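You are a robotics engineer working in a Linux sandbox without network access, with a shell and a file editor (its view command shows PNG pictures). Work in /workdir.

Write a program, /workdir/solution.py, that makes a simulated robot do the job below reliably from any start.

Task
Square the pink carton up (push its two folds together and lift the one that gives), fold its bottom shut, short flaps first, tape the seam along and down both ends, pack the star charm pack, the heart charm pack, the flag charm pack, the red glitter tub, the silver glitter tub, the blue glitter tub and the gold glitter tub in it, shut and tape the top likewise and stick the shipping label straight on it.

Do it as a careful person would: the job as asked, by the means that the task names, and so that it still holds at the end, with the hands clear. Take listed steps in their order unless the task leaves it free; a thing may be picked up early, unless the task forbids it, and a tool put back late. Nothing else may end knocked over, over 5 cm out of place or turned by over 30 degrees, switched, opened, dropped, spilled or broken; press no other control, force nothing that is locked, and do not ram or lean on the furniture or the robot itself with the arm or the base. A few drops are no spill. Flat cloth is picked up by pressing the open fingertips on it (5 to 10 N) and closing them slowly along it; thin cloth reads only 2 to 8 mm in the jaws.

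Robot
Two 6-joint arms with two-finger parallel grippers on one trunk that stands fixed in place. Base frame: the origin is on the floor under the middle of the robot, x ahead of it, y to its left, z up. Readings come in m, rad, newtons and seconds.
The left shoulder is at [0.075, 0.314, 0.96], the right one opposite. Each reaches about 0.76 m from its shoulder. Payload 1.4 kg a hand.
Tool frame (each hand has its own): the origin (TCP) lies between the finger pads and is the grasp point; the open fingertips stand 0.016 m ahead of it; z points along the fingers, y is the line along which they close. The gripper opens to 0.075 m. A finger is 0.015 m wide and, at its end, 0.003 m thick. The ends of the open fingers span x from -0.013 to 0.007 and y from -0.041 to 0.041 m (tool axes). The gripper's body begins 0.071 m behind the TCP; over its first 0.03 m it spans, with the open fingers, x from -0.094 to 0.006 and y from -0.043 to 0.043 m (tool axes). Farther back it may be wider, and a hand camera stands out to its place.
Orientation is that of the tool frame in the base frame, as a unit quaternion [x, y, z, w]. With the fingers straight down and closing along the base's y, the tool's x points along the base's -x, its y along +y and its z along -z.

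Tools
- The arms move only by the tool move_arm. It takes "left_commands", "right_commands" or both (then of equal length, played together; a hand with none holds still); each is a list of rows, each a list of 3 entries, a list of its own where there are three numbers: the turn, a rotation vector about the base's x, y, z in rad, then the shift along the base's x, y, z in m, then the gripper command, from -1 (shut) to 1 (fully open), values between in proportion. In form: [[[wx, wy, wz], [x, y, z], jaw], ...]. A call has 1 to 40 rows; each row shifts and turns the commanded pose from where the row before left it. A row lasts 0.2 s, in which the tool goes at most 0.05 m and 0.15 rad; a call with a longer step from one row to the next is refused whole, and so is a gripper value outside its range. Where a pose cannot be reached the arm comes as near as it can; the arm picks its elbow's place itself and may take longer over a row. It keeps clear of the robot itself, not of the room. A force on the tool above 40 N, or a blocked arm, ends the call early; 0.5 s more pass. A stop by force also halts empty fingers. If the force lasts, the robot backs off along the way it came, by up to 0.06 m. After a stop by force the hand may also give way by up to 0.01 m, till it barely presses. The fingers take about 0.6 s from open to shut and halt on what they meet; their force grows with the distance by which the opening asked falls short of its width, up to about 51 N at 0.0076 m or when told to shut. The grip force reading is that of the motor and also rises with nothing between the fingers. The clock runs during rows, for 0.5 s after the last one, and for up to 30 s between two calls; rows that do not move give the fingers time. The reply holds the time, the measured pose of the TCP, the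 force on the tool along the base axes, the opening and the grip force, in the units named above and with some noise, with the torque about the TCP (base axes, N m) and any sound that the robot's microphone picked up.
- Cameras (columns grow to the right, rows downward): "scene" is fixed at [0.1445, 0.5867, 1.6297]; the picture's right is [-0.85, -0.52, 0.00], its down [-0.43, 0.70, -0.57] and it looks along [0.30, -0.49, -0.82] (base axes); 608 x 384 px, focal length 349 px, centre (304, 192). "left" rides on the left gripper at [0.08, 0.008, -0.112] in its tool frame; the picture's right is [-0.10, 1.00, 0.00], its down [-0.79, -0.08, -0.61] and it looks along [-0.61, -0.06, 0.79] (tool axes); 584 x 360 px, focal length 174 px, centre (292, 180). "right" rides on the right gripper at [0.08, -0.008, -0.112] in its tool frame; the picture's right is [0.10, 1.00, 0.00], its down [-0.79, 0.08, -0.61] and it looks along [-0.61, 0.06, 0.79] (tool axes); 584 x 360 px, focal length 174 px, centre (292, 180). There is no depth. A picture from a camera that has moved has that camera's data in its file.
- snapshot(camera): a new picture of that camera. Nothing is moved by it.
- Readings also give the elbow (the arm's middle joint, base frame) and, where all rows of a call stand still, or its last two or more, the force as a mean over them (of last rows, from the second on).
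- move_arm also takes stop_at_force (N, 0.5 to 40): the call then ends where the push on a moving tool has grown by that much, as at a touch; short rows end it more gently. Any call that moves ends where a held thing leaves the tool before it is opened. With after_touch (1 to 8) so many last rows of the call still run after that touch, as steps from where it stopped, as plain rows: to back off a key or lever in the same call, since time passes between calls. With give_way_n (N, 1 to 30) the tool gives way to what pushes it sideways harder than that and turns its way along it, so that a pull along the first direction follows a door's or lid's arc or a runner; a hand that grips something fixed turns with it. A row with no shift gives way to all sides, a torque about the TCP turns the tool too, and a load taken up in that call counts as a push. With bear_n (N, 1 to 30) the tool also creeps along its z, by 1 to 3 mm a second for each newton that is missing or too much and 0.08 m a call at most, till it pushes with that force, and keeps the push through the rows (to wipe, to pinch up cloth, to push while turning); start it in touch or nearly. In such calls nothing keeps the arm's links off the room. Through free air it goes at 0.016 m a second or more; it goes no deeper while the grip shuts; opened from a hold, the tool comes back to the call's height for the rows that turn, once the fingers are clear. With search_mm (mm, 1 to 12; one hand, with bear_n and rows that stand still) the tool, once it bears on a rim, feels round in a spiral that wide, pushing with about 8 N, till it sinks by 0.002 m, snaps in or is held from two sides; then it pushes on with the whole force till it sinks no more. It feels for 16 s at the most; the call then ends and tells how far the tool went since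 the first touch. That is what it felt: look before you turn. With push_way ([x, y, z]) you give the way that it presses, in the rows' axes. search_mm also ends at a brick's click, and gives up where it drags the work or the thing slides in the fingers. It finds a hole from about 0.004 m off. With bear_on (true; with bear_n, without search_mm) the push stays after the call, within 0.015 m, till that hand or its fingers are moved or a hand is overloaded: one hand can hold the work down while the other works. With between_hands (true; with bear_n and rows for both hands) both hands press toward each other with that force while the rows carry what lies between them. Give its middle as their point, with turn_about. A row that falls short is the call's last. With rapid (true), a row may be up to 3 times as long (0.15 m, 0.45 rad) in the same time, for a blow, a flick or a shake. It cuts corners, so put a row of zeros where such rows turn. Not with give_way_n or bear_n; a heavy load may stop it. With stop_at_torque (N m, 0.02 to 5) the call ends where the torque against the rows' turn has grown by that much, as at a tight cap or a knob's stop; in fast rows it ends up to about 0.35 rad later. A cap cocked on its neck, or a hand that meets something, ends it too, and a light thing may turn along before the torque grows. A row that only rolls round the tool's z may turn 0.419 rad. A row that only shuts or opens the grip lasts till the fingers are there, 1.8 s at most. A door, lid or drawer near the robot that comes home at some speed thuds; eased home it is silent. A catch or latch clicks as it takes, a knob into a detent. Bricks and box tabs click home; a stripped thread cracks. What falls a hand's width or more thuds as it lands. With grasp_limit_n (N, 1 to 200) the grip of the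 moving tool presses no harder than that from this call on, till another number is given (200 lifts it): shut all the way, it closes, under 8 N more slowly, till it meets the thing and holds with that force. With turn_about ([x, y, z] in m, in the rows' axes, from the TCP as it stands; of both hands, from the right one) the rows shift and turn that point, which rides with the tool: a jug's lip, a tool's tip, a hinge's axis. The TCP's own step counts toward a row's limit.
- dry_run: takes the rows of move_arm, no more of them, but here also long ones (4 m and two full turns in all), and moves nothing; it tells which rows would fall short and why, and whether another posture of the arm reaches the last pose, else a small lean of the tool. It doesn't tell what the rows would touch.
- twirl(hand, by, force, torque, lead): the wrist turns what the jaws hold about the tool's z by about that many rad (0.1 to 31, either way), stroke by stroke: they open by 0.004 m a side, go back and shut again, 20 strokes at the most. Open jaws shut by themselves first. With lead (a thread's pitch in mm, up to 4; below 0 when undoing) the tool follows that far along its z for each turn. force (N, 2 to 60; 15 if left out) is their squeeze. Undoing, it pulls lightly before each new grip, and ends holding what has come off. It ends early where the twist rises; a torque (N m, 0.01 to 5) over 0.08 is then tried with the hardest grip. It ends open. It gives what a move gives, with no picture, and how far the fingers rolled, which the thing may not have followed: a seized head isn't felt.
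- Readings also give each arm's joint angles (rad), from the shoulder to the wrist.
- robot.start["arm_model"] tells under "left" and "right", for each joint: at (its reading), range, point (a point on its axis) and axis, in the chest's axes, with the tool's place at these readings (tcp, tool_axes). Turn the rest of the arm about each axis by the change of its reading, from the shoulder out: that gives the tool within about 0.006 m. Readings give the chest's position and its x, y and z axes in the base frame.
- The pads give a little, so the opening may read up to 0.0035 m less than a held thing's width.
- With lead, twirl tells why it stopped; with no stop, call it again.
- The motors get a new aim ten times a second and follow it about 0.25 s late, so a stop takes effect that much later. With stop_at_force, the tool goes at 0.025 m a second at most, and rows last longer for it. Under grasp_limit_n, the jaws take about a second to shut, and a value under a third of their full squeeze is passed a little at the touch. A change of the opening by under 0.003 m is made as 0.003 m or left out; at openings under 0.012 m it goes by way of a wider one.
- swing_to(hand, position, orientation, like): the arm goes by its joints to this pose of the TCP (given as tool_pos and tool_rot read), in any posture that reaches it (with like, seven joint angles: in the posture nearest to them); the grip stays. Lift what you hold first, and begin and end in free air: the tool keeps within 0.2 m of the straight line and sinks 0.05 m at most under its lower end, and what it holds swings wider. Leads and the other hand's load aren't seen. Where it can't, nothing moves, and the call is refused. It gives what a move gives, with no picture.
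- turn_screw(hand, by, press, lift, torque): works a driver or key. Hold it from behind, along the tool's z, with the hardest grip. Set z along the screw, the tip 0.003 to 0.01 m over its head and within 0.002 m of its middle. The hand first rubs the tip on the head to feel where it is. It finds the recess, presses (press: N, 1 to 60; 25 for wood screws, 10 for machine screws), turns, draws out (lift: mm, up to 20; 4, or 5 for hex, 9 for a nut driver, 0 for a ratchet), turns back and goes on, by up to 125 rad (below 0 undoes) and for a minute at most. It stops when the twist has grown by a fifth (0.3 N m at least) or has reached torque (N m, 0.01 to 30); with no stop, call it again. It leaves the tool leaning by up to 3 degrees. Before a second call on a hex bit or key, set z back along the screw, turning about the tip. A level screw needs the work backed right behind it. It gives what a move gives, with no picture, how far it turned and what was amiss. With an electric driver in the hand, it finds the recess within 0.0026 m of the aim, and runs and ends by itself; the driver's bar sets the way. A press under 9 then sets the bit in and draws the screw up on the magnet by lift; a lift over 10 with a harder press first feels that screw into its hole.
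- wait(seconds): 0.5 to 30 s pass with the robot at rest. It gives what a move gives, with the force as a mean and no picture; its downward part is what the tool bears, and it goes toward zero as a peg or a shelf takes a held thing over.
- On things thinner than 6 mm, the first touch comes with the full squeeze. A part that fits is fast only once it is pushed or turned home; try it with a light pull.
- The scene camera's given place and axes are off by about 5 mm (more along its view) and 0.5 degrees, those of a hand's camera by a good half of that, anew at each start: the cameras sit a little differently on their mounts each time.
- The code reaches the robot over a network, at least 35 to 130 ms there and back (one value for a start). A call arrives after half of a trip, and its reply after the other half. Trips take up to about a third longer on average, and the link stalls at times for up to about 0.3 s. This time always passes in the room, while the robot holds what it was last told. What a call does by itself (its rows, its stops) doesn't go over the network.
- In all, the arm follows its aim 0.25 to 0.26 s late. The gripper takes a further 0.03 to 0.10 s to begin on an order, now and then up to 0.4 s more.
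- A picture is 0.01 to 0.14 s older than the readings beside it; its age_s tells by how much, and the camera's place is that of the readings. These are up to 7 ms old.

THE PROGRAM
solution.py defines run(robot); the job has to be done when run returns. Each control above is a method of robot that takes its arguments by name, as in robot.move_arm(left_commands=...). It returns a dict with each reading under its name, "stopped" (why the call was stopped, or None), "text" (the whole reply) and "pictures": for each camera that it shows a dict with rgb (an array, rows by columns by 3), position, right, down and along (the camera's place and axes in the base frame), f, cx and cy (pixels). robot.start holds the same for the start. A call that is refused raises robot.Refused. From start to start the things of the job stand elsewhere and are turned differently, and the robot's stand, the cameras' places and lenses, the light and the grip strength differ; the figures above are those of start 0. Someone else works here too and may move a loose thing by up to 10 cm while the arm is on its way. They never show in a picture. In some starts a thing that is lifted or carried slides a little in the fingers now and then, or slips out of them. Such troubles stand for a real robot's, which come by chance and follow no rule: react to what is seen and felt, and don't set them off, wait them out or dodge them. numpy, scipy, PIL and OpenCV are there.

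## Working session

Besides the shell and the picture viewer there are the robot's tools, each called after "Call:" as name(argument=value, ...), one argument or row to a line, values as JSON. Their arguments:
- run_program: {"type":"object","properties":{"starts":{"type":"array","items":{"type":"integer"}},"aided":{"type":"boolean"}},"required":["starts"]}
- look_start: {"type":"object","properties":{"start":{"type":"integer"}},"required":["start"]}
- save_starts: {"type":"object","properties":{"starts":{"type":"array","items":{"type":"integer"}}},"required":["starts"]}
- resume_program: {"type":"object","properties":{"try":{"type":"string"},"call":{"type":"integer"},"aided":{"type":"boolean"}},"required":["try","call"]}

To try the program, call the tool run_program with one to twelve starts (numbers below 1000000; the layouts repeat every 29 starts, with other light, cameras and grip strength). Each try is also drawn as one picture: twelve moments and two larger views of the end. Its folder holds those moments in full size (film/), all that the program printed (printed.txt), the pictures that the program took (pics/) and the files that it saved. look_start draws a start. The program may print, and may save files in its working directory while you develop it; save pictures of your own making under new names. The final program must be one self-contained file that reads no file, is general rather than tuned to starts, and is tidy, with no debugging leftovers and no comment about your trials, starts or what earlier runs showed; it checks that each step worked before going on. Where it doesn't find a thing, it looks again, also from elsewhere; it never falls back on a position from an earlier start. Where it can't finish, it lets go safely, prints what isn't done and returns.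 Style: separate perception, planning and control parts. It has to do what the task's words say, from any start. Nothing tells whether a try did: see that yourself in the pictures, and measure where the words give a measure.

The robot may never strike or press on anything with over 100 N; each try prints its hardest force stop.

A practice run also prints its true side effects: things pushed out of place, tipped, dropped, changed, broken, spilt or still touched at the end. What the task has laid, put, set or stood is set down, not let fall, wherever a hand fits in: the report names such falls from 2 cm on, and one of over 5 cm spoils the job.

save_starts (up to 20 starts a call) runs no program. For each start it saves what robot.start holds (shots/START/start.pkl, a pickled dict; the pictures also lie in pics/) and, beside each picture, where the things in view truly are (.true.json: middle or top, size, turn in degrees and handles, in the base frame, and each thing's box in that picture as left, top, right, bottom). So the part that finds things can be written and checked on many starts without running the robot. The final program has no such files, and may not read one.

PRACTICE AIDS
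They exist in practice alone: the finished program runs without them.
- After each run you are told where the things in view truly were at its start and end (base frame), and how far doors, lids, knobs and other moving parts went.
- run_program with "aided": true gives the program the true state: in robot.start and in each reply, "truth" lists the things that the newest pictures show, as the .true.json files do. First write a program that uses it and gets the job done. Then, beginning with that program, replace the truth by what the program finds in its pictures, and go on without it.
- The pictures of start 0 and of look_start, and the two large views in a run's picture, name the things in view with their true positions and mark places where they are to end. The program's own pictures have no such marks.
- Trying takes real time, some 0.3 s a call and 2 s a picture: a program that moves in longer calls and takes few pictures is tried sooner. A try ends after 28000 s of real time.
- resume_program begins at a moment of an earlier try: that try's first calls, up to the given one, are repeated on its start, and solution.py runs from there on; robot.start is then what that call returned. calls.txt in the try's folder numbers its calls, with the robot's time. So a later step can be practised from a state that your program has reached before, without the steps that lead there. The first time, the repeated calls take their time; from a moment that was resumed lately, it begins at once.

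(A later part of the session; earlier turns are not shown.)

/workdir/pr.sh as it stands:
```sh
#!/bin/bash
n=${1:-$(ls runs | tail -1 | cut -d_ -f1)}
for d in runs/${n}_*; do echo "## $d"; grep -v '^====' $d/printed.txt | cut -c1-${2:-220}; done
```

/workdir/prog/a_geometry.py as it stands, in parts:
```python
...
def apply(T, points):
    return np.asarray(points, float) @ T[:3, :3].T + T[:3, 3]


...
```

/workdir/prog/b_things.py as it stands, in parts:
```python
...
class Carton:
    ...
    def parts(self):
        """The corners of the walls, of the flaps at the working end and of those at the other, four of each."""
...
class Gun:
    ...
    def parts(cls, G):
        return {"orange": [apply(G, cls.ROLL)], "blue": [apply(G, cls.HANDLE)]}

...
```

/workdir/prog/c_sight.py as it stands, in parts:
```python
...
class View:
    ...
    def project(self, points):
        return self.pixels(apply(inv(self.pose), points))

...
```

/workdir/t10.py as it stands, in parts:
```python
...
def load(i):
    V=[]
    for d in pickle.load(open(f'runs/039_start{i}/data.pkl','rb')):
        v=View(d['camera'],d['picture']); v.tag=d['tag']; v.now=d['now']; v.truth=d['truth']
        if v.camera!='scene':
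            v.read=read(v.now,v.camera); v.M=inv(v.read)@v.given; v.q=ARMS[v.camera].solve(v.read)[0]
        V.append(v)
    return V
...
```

```bash
cd /workdir; ./pr.sh 043 250 | tail -n +6
```

```text
[229] ramp_down:70 r(501,-245,984) e(4,1,4) F(-4,0,10) w0 | C(578,-182,866) y90 t90 bbf=-17 bw=96 fbf=-3 ftf=3 lbf=43 lw=84 rw=84
[230] ramp_down:70 r(499,-233,968) e(1,5,-5) F(0,0,6) w0 | C(579,-178,866) y89 t90 bbf=-17 bw=95 fbf=-3 lbf=54 lw=85 rw=85
[232] ramp_down:73 r(498,-276,1026) e(3,2,-2) F(2,0,-2) w0 | C(579,-177,866) y89 t90 bbf=-17 bw=96 lbf=25 lw=84 rw=84
   carton [1, 2, 3] (504,-166) y-91 l6 f(1,-20,2,28) a0.88 n247 err(1,1,1) -0.2 | C(579,-177,866) y89 t90 bbf=-17 bw=96 lbf=25 lw=84 rw=84
[246] ramp_down:68 r(499,-39,1011) e(-2,0,-1) F(3,0,2) w0 | C(579,-177,866) y89 t90 bbf=-17 bw=96 lbf=25 rw=84
[247] ramp_down:70 r(500,-51,999) e(2,5,1) F(1,2,7) w0 | C(582,-177,866) y89 t90 bbf=-17 bw=96 lbf=25 lw=84 rbf=4 rw=84
[248] ramp_down:70 r(499,-65,997) e(3,6,4) F(2,3,8) w0 | C(583,-177,866) y89 t90 bbf=-17 bw=96 lbf=25 lw=84 rbf=14 rw=84
[249] ramp_down:70 r(498,-82,991) e(3,1,4) F(0,1,8) w0 | C(584,-177,866) y89 t90 bbf=-17 bw=96 lbf=25 lw=84 rbf=28 rw=84
[250] ramp_down:70 r(495,-96,979) e(1,-4,-1) F(-2,-1,7) w0 | C(584,-177,866) y89 t90 bbf=-17 bw=96 lbf=25 lw=84 rbf=44 rw=84
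[251] ramp_down:70 r(491,-105,964) e(-2,-6,-8) F(3,2,3) w0 | C(581,-188,866) y89 t90 bbf=-17 bw=98 lbf=25 rbf=55 rw=82
[252] ramp_down:73 r(499,-57,1031) e(1,3,4) F(-5,-2,-2) w0 | C(582,-193,866) y89 t90 bbf=-17 bw=98 lbf=25 rbf=25 rw=82
   carton [4, 5, 6] (506,-182) y-91 l8 f(2,-17,29,29) a0.86 n234 err(0,0,1) -0.2 | C(582,-193,866) y89 t90 bbf=-17 bw=98 lbf=25 lw=82 rbf=25 rw=82
[261] fold_short_flaps:86 l(526,-79,991) e(0,0,0) F(-6,6,-3) w0 r(510,-285,993) e(0,1,-1) F(3,0,2) w0 | C(582,-193,866) y89 t90 bbf=-17 bw=98 lbf=25 lw=82 rbf=25 rw=82
[263] fold_short_flaps:89 l(520,-90,977) e(-3,5,-6) F(-5,5,-1) w0 r(514,-270,987) e(1,0,1) F(4,-1,3) w0 | C(583,-193,866) y89 t90 bbf=-17 bw=98 lbf=30 lw=82 rbf=30 rw=82
[264] fold_short_flaps:89 l(520,-100,970) e(-2,7,-5) F(-5,8,-1) w0 r(516,-261,978) e(1,-2,0) F(0,-2,2) w0 | C(583,-193,866) y89 t90 bbf=-17 bw=98 fbf=-3 lbf=41 lw=82 rbf=40 rw=82
[265] fold_short_flaps:89 l(520,-113,958) e(0,5,-4) F(-6,10,0) w0 r(518,-252,967) e(1,-5,3) F(-2,-4,5) w0 | C(586,-193,866) y89 t90 bbf=-17 bw=96 fbf=-4 ftf=3 lbf=53 lw=84 rbf=55 rw=84
[266] fold_short_flaps:89 l(521,-122,947) e(3,3,-1) F(-5,9,1) w0 r(518,-244,951) e(0,-4,3) F(-2,-5,7) w0 | C(587,-193,866) y89 t90 bbf=-17 bw=94 fbf=-4 ftf=4 lbf=68 lw=86 rbf=70 rw=86
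[267] fold_short_flaps:89 l(522,-130,934) e(3,-1,2) F(1,5,4) w0 r(517,-239,934) e(-1,-3,0) F(-3,-5,6) w0 | C(588,-192,866) y88 t90 bbf=-17 bw=93 ftf=4 lbf=86 lw=87 rbf=84 rw=87
[268] fold_short_flaps:89 l(519,-131,918) e(1,-2,1) F(-6,10,4) w0 r(517,-239,917) e(-1,-2,-1) F(-1,-6,3) w0 | C(588,-192,866) y89 t90 bbf=-17 bw=93 ftf=4 lbf=103 lw=87 rbf=103 rw=87
[269] fold_short_flaps:89 l(515,-132,899) e(-4,-7,-2) F(5,-2,6) w0 r(516,-239,900) e(-1,2,-2) F(1,-2,1) w0 | C(588,-192,866) y89 t90 bbf=-17 bw=93 lbf=118 lw=87 rbf=119 rw=87
[270] fold_short_flaps:89 l(513,-124,884) e(-7,-5,-5) F(5,-6,2) w0 r(516,-237,893) e(0,10,2) F(1,1,2) w0 | C(588,-192,866) y89 t90 bbf=-17 bw=93 lbf=121 lw=87 rbf=132 rw=87
[271] fold_short_flaps:89 l(517,-115,878) e(-4,-2,-4) F(6,-8,1) w0 r(516,-245,886) e(1,8,2) F(-1,3,4) w0 | C(588,-192,866) y89 t90 bw=93 lbf=128 lw=87 rbf=141 rw=87
[274] fold_short_flaps:91 l(533,-53,997) e(3,-1,-3) F(-2,2,-2) w0 r(507,-314,1000) e(0,0,-2) F(2,0,-1) w0 | C(587,-194,866) y88 t90 bbf=-17 bw=93 lbf=69 lw=87 rbf=74 rw=87
   carton [7, 8, 9] (509,-188) y-92 l3 f(1,-19,80,77) a0.81 n247 err(-1,-1,1) 0.0 | C(587,-194,866) y88 t90 bbf=-17 bw=93 lbf=69 lw=87 rbf=74 rw=87
== 6 fold the bottom's short flaps: t=278.3 call 214
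[282] spread:100 r(468,-189,932) e(-7,-1,-1) F(2,1,1) w45 | C(587,-194,866) y88 t90 bbf=-17 bw=93 lbf=69 lw=87 rbf=74 rw=87
[284] spread:101 r(474,-188,933) e(-1,-1,0) F(-5,-1,1) w66 | C(588,-196,866) y89 t90 bbf=-17 bw=93 lbf=68 lw=87 rbf=73 rw=87
[286] spread:102 r(473,-187,891) e(-3,1,4) F(-3,8,26) w64 | C(588,-165,879) y97 t90 bbf=-20 btf=-7 bw=88 lbf=101 lw=92 rbf=114 rw=92
[290] spread:105 r(462,-195,902) e(3,-2,2) F(-4,-1,0) w65 | C(521,-94,881) y150 t90 bbf=-17 bw=90 lbf=97 lw=90 rbf=113 rw=90
[292] spread:106 r(457,-195,896) e(-2,-2,7) F(-5,2,16) w65 | C(515,-93,879) y151 t90 bbf=-17 bw=90 lbf=100 lw=90 rbf=114 rw=90
   carton [10, 11] (476,-156) y-33 l2 f(0,-11,105,105) a0.52 n92 err(5,0,-12) -4.0 | C(515,-93,879) y151 t90 bbf=-17 bw=90 lbf=100 lw=90 rbf=114 rw=90
   carton [10, 11] (476,-156) y-33 l2 f(0,-18,105,105) a0.53 n92 err(4,0,-12) -3.8 | C(515,-93,879) y151 t90 bbf=-17 bw=90 lbf=100 lw=90 rbf=114 rw=90
[297] fold_long_flaps:116 l(448,-46,969) e(0,1,1) F(-3,3,0) w44 | C(514,-93,879) y151 t90 bbf=-17 bw=90 lbf=100 lw=90 rbf=114 rw=90
[298] fold_long_flaps:117 l(450,-47,970) e(1,-1,2) F(-2,2,0) w44 | C(514,-93,879) y151 t90 bbf=-17 bw=90 lbf=100 lw=90 rbf=114 rw=90
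[300] grip:28 l(451,-47,970) e(2,-1,2) F(-1,1,0) w3 | C(519,-89,879) y149 t90 bbf=-21 btf=-3 bw=89 lbf=101 lw=91 rbf=115 rw=91
[301] fold_long_flaps:120 l(442,-58,968) e(0,-1,1) F(-3,7,0) w2 | C(517,-90,878) y150 t90 bbf=-20 bw=90 fbf=13 lbf=100 lw=90 rbf=115 rw=90
[303] fold_long_flaps:120 l(435,-69,964) e(0,-2,2) F(-2,6,1) w3 | C(517,-93,878) y151 t91 bbf=-20 bw=91 fbf=30 lbf=101 lw=89 rbf=116 rw=89
[304] fold_long_flaps:120 l(431,-77,954) e(2,-1,1) F(-2,8,2) w3 | C(520,-93,876) y153 t91 bbf=-20 bw=92 fbf=42 lbf=102 lw=88 rbf=115 rw=88
[306] fold_long_flaps:122 r(450,-201,1020) e(2,-2,-2) F(0,0,-2) w38 | C(533,-83,894) y156 t101 bbf=-18 bw=92 fbf=33 lbf=88 rbf=81 rw=88
[309] fold_long_flaps:125 l(428,-83,955) e(2,-1,10) F(1,1,6) w3 | C(528,-86,890) y155 t100 bbf=-18 bw=92 fbf=48 lbf=88 rbf=85 rw=88
[311] fold_long_flaps:125 l(422,-83,934) e(-1,3,0) F(0,2,5) w3 | C(521,-86,875) y157 t94 bbf=-18 bw=92 fbf=69 rbf=88 rw=88
[313] fold_long_flaps:127 l(436,-72,960) e(5,1,4) F(1,-1,0) w3 | C(526,-86,881) y154 t94 bbf=-18 bw=91 fbf=37 lbf=86 rbf=84 rw=89
[314] let_go:34 l(432,-72,955) e(1,1,-2) F(0,0,-2) w27 | C(522,-77,866) y155 t90 bbf=-18 bw=91 fbf=32 lbf=86 rbf=84 rw=89
[316] let_go:35 l(365,-64,987) e(0,-3,-4) F(1,-6,0) w27 | C(522,-77,866) y155 t90 bbf=-18 bw=91 fbf=32 lbf=86 rbf=84 rw=89
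   carton [12, 13, 14] (489,-145) y-26 l1 f(35,-19,82,82) a0.76 n233 err(2,1,1) -0.9 | C(522,-77,866) y155 t90 bbf=-18 bw=91 fbf=32 lbf=86 rbf=84 rw=89
[323] press_long_flaps:136 l(475,-70,988) e(-3,4,-2) F(-1,1,2) w0 r(430,-258,984) e(-2,1,2) F(-1,0,1) w0 | C(522,-77,866) y155 t90 bbf=-18 bw=91 fbf=32 lbf=86 lw=89 rbf=84 rw=89
[324] press_long_flaps:139 l(472,-94,975) e(2,-3,-1) F(-4,5,0) w0 | C(518,-86,866) y156 t90 bbf=-18 bw=91 fbf=34 lbf=86 lw=89 rbf=84 rw=89
[325] press_long_flaps:139 l(467,-94,960) e(1,5,-5) F(-2,4,3) w0 | C(514,-92,866) y157 t90 bbf=-14 bw=91 fbf=38 lbf=86 lw=89 rbf=85 rw=89
[326] press_long_flaps:139 l(467,-96,946) e(3,10,-6) F(-2,8,4) w0 | C(510,-100,866) y158 t90 bbf=-8 bw=91 fbf=43 lbf=87 rbf=85 rw=89
[327] press_long_flaps:139 l(469,-100,933) e(5,8,-3) F(-2,7,7) w0 | C(504,-111,866) y160 t90 bw=91 fbf=33 ftf=-4 lbf=87 rbf=83 rw=89
[328] press_long_flaps:143 r(440,-242,988) e(-1,-2,-2) F(-5,-4,-1) w0 l(466,-100,930) e(2,8,-6) F(1,8,3) w0 | C(502,-112,866) y160 t90 bbf=20 bw=91 fbf=31 ftf=-5 lbf=86 rbf=84 rw=89
[329] press_long_flaps:143 r(446,-229,988) e(-3,-5,-5) F(-9,-8,0) w0 l(464,-100,931) e(0,9,-5) F(9,4,7) w0 | C(502,-111,866) y160 t89 bbf=30 bw=90 fbf=29 ftf=-5 lbf=84 lw=90 rbf=84 rw=90
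[331] press_long_flaps:143 r(462,-199,996) e(6,8,6) F(-2,0,-1) w0 l(438,-121,930) e(-26,-12,-7) F(1,0,1) w0 | C(474,-134,866) y173 t90 bbf=18 bw=91 fbf=31 lbf=86 rbf=84 rw=89
[332] press_long_flaps:143 r(465,-188,984) e(1,4,2) F(-3,0,0) w0 l(450,-116,931) e(-13,-8,-5) F(-6,5,-1) w0 | C(474,-135,866) y173 t90 bbf=18 bw=91 fbf=31 lbf=86 rbf=84 rw=89
[333] press_long_flaps:143 r(467,-183,971) e(-2,-1,-1) F(-1,0,1) w0 l(460,-111,933) e(-3,-2,-4) F(0,-1,0) w0 | C(474,-135,866) y173 t90 bbf=18 bw=91 fbf=31 lbf=86 rbf=84 rw=89
[334] press_long_flaps:143 r(470,-179,954) e(-2,-5,-5) F(-2,0,2) w0 l(464,-108,934) e(0,1,-2) F(-4,3,-2) w0 | C(474,-135,866) y173 t90 bbf=18 bw=91 fbf=31 lbf=86 rbf=84 rw=89
[336] press_long_flaps:143 r(470,-176,942) e(-4,-5,-6) F(0,0,3) w0 l(466,-106,935) e(2,2,-2) F(4,-5,1) w0 | C(474,-135,866) y173 t90 bbf=18 bw=91 fbf=31 lbf=86 rbf=84 rw=89
[337] press_long_flaps:143 r(468,-175,929) e(-6,-5,-7) F(1,-1,2) w0 l(466,-104,933) e(2,5,-4) F(5,-5,0) w0 | C(474,-135,866) y173 t90 bbf=18 bw=91 fbf=31 lbf=86 rbf=84 rw=89
[338] press_long_flaps:147 l(430,-84,920) e(-7,12,-17) F(5,-5,0) w0 | C(474,-135,866) y173 t90 bbf=18 bw=91 fbf=31 lbf=86 rbf=84 rw=89
[340] press_long_flaps:148 l(405,-94,915) e(-13,16,-22) F(-4,6,-1) w62 | C(468,-142,866) y176 t90 bbf=18 bw=91 fbf=31 lbf=86 rbf=84 rw=89
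[342] press_long_flaps:150 r(481,-171,994) e(7,-1,-2) F(0,0,-2) w0 | C(469,-130,866) y178 t90 bbf=18 bw=91 fbf=25 lbf=84 rbf=82 rw=89
[343] press_long_flaps:152 l(411,-102,927) e(-7,8,-10) F(-2,3,-1) w62 | C(469,-132,866) y-177 t90 bbf=18 bw=90 fbf=24 lbf=84 rbf=82 rw=90
   carton [15, 16] (464,-171) y-23 l-13 f(91,78,90,90) a0.44 n85 err(9,37,1) -27.2 | C(469,-132,866) y-176 t90 bbf=18 bw=90 fbf=24 lbf=84 lw=90 rbf=82 rw=90
   carton [15, 16] (473,-212) y6 l2 f(91,84,90,90) a0.57 n124 err(-2,-4,1) 2.3 | C(469,-132,866) y-176 t90 bbf=18 bw=90 fbf=24 lbf=84 lw=90 rbf=82 rw=90
== 7 fold the bottom's long flaps: t=347.3 call 297
                                                                                                                                                                                                                                                          
```

```bash
cd /workdir; cat show.py | head -30; cat > vv.py <<'E'
"""python3 vv.py RUN k k ..: sheet of saved views with the fitted carton"""
import sys,glob,pickle; sys.path.insert(0,'/workdir/prog')
from z_job import *
d=glob.glob(f'/workdir/runs/{sys.argv[1]}*')[0]; ims=[]
for k in map(int,sys.argv[2:]):
    v=pickle.load(open(f'{d}/v{k:03d}.pkl','rb')); im=cv2.resize(v.rgb,None,fx=1.3,fy=1.3,interpolation=cv2.INTER_CUBIC)
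    f=[j for j in range(k,k-3,-1) if glob.glob(f'{d}/fit{j:03d}.pkl')]
    if f:
        c=pickle.load(open(f'{d}/fit{f[0]:03d}.pkl','rb'))[2]
        for p in c.parts():
            if apply(inv(v.pose),p)[:,2].min()>0.01: cv2.polylines(im,[cv2.convexHull(np.int32((v.project(p)+.5)*1.3*16))],True,(0,255,0),1,cv2.LINE_AA,4)
    if v.camera!='scene': im=im[::-1,::-1]
    o=np.zeros((500,790,3),np.uint8); o[:im.shape[0],:im.shape[1]]=im[:500,:790]; ims.append(o)
if len(ims)%2: ims.append(ims[0]*0)
cv2.imwrite('/workdir/v/a.png',np.vstack([np.hstack(ims[i:i+2]) for i in range(0,len(ims),2)])[...,::-1])
E
rm -f v/a.png; python3 vv.py 043 10 11 8 9
```

```text
import cv2,numpy as np
def sheet(ims,out,cols,s=1.0):
    ims=[cv2.resize(np.clip(i,0,255).astype(np.uint8),None,fx=s,fy=s,interpolation=cv2.INTER_AREA if s<1 else cv2.INTER_CUBIC) for i in ims]
    h=max(i.shape[0] for i in ims); w=max(i.shape[1] for i in ims); rows=-(-len(ims)//cols)
    M=np.zeros((rows*h,cols*w,3),np.uint8)
    for k,i in enumerate(ims): M[k//cols*h:k//cols*h+i.shape[0],k%cols*w:k%cols*w+i.shape[1]]=i if i.ndim==3 else i[...,None]
    cv2.imwrite(out,M[...,::-1])
```

View /workdir/v/a.png

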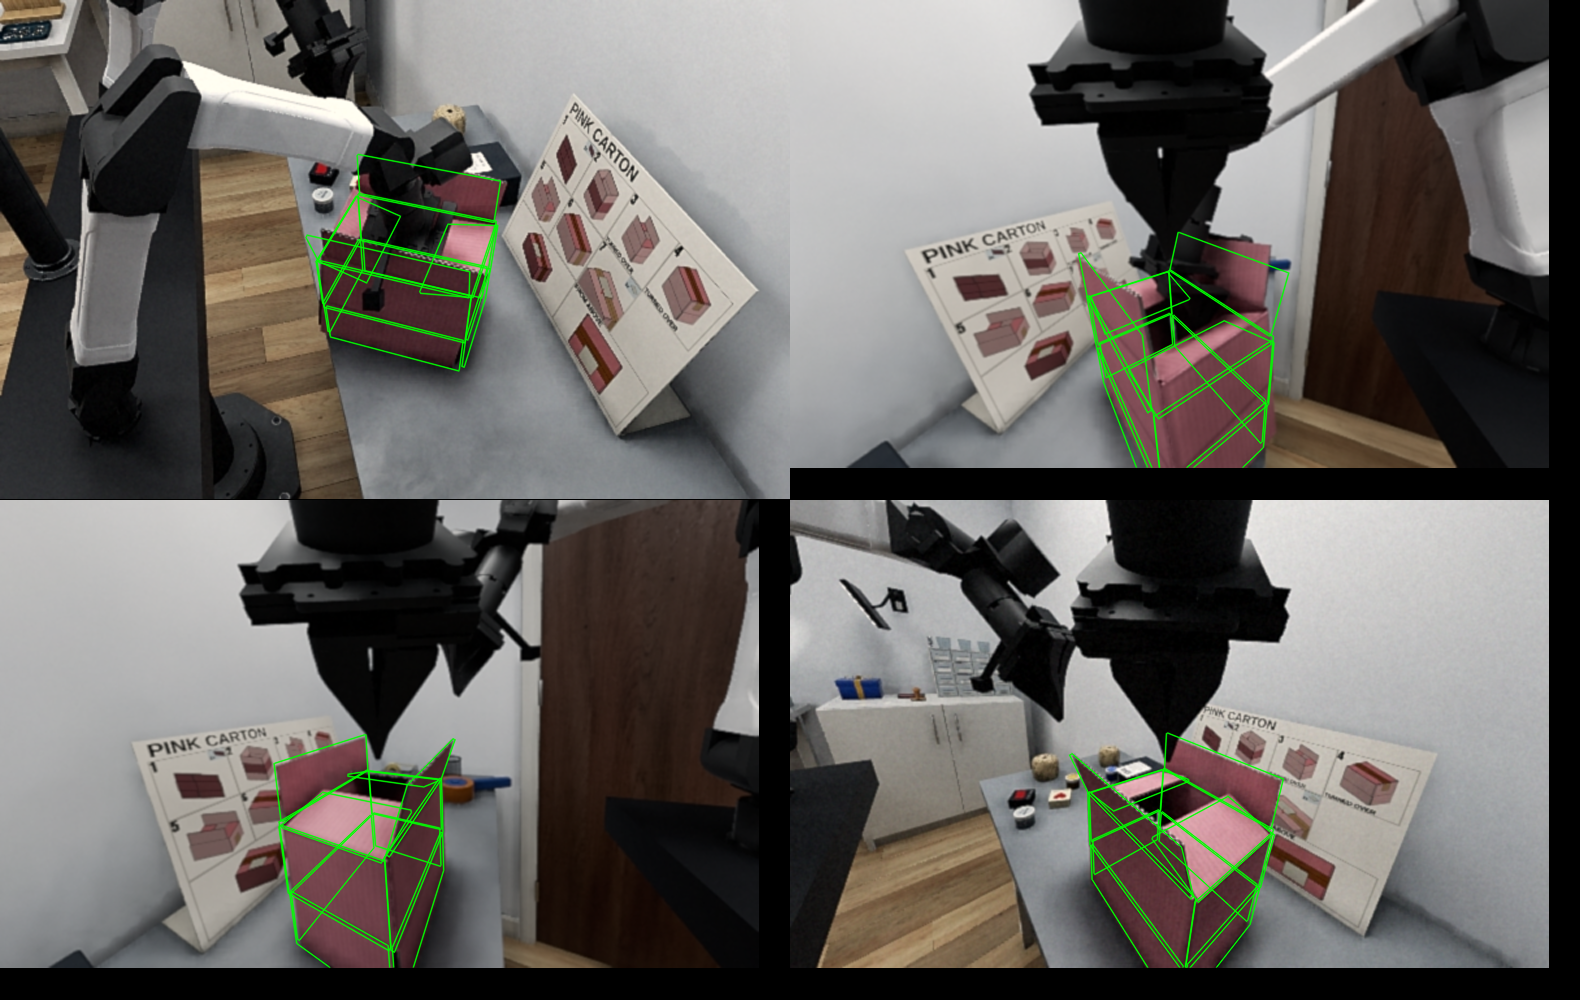

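```bash
cd /workdir && ls && wc -l prog/*.py
```

```text
__pycache__
calib.pkl
calib.py
calib2.py
calib3.py
corr.pkl
dev.py
dry.py
ed.py
edges.pkl
fake.py
fake2.py
fk.py
lay.py
mont.py
pics
poses.pkl
pr.sh
prog
rect.py
runs
shots
show.py
solution.py
src
start0
t1.py
t10.py
t11.py
t12.py
t13.py
t14.py
t15.py
t16.py
t17.py
t18.py
t19.py
t2.py
t20.py
t21.py
t22.py
t23.py
t24.py
t25.py
t26.py
t27.py
t28.py
t29.py
t2b.py
t3.py
t30.py
t31.py
t4.py
t5.py
t5b.py
t6.py
t7.py
t8.py
t9.py
top.py
tv.py
up.py
v
vk.py
vv.py
worlds.pkl
  217 prog/a_geometry.py
  202 prog/b_things.py
  264 prog/c_sight.py
  172 prog/d_finders.py
   47 prog/e_routes.py
  312 prog/f_poses.py
  202 prog/g_rig.py
   95 prog/h_eyes.py
  176 prog/i_carry.py
  154 prog/j_folds.py
   36 prog/z_job.py
 1877 total
```

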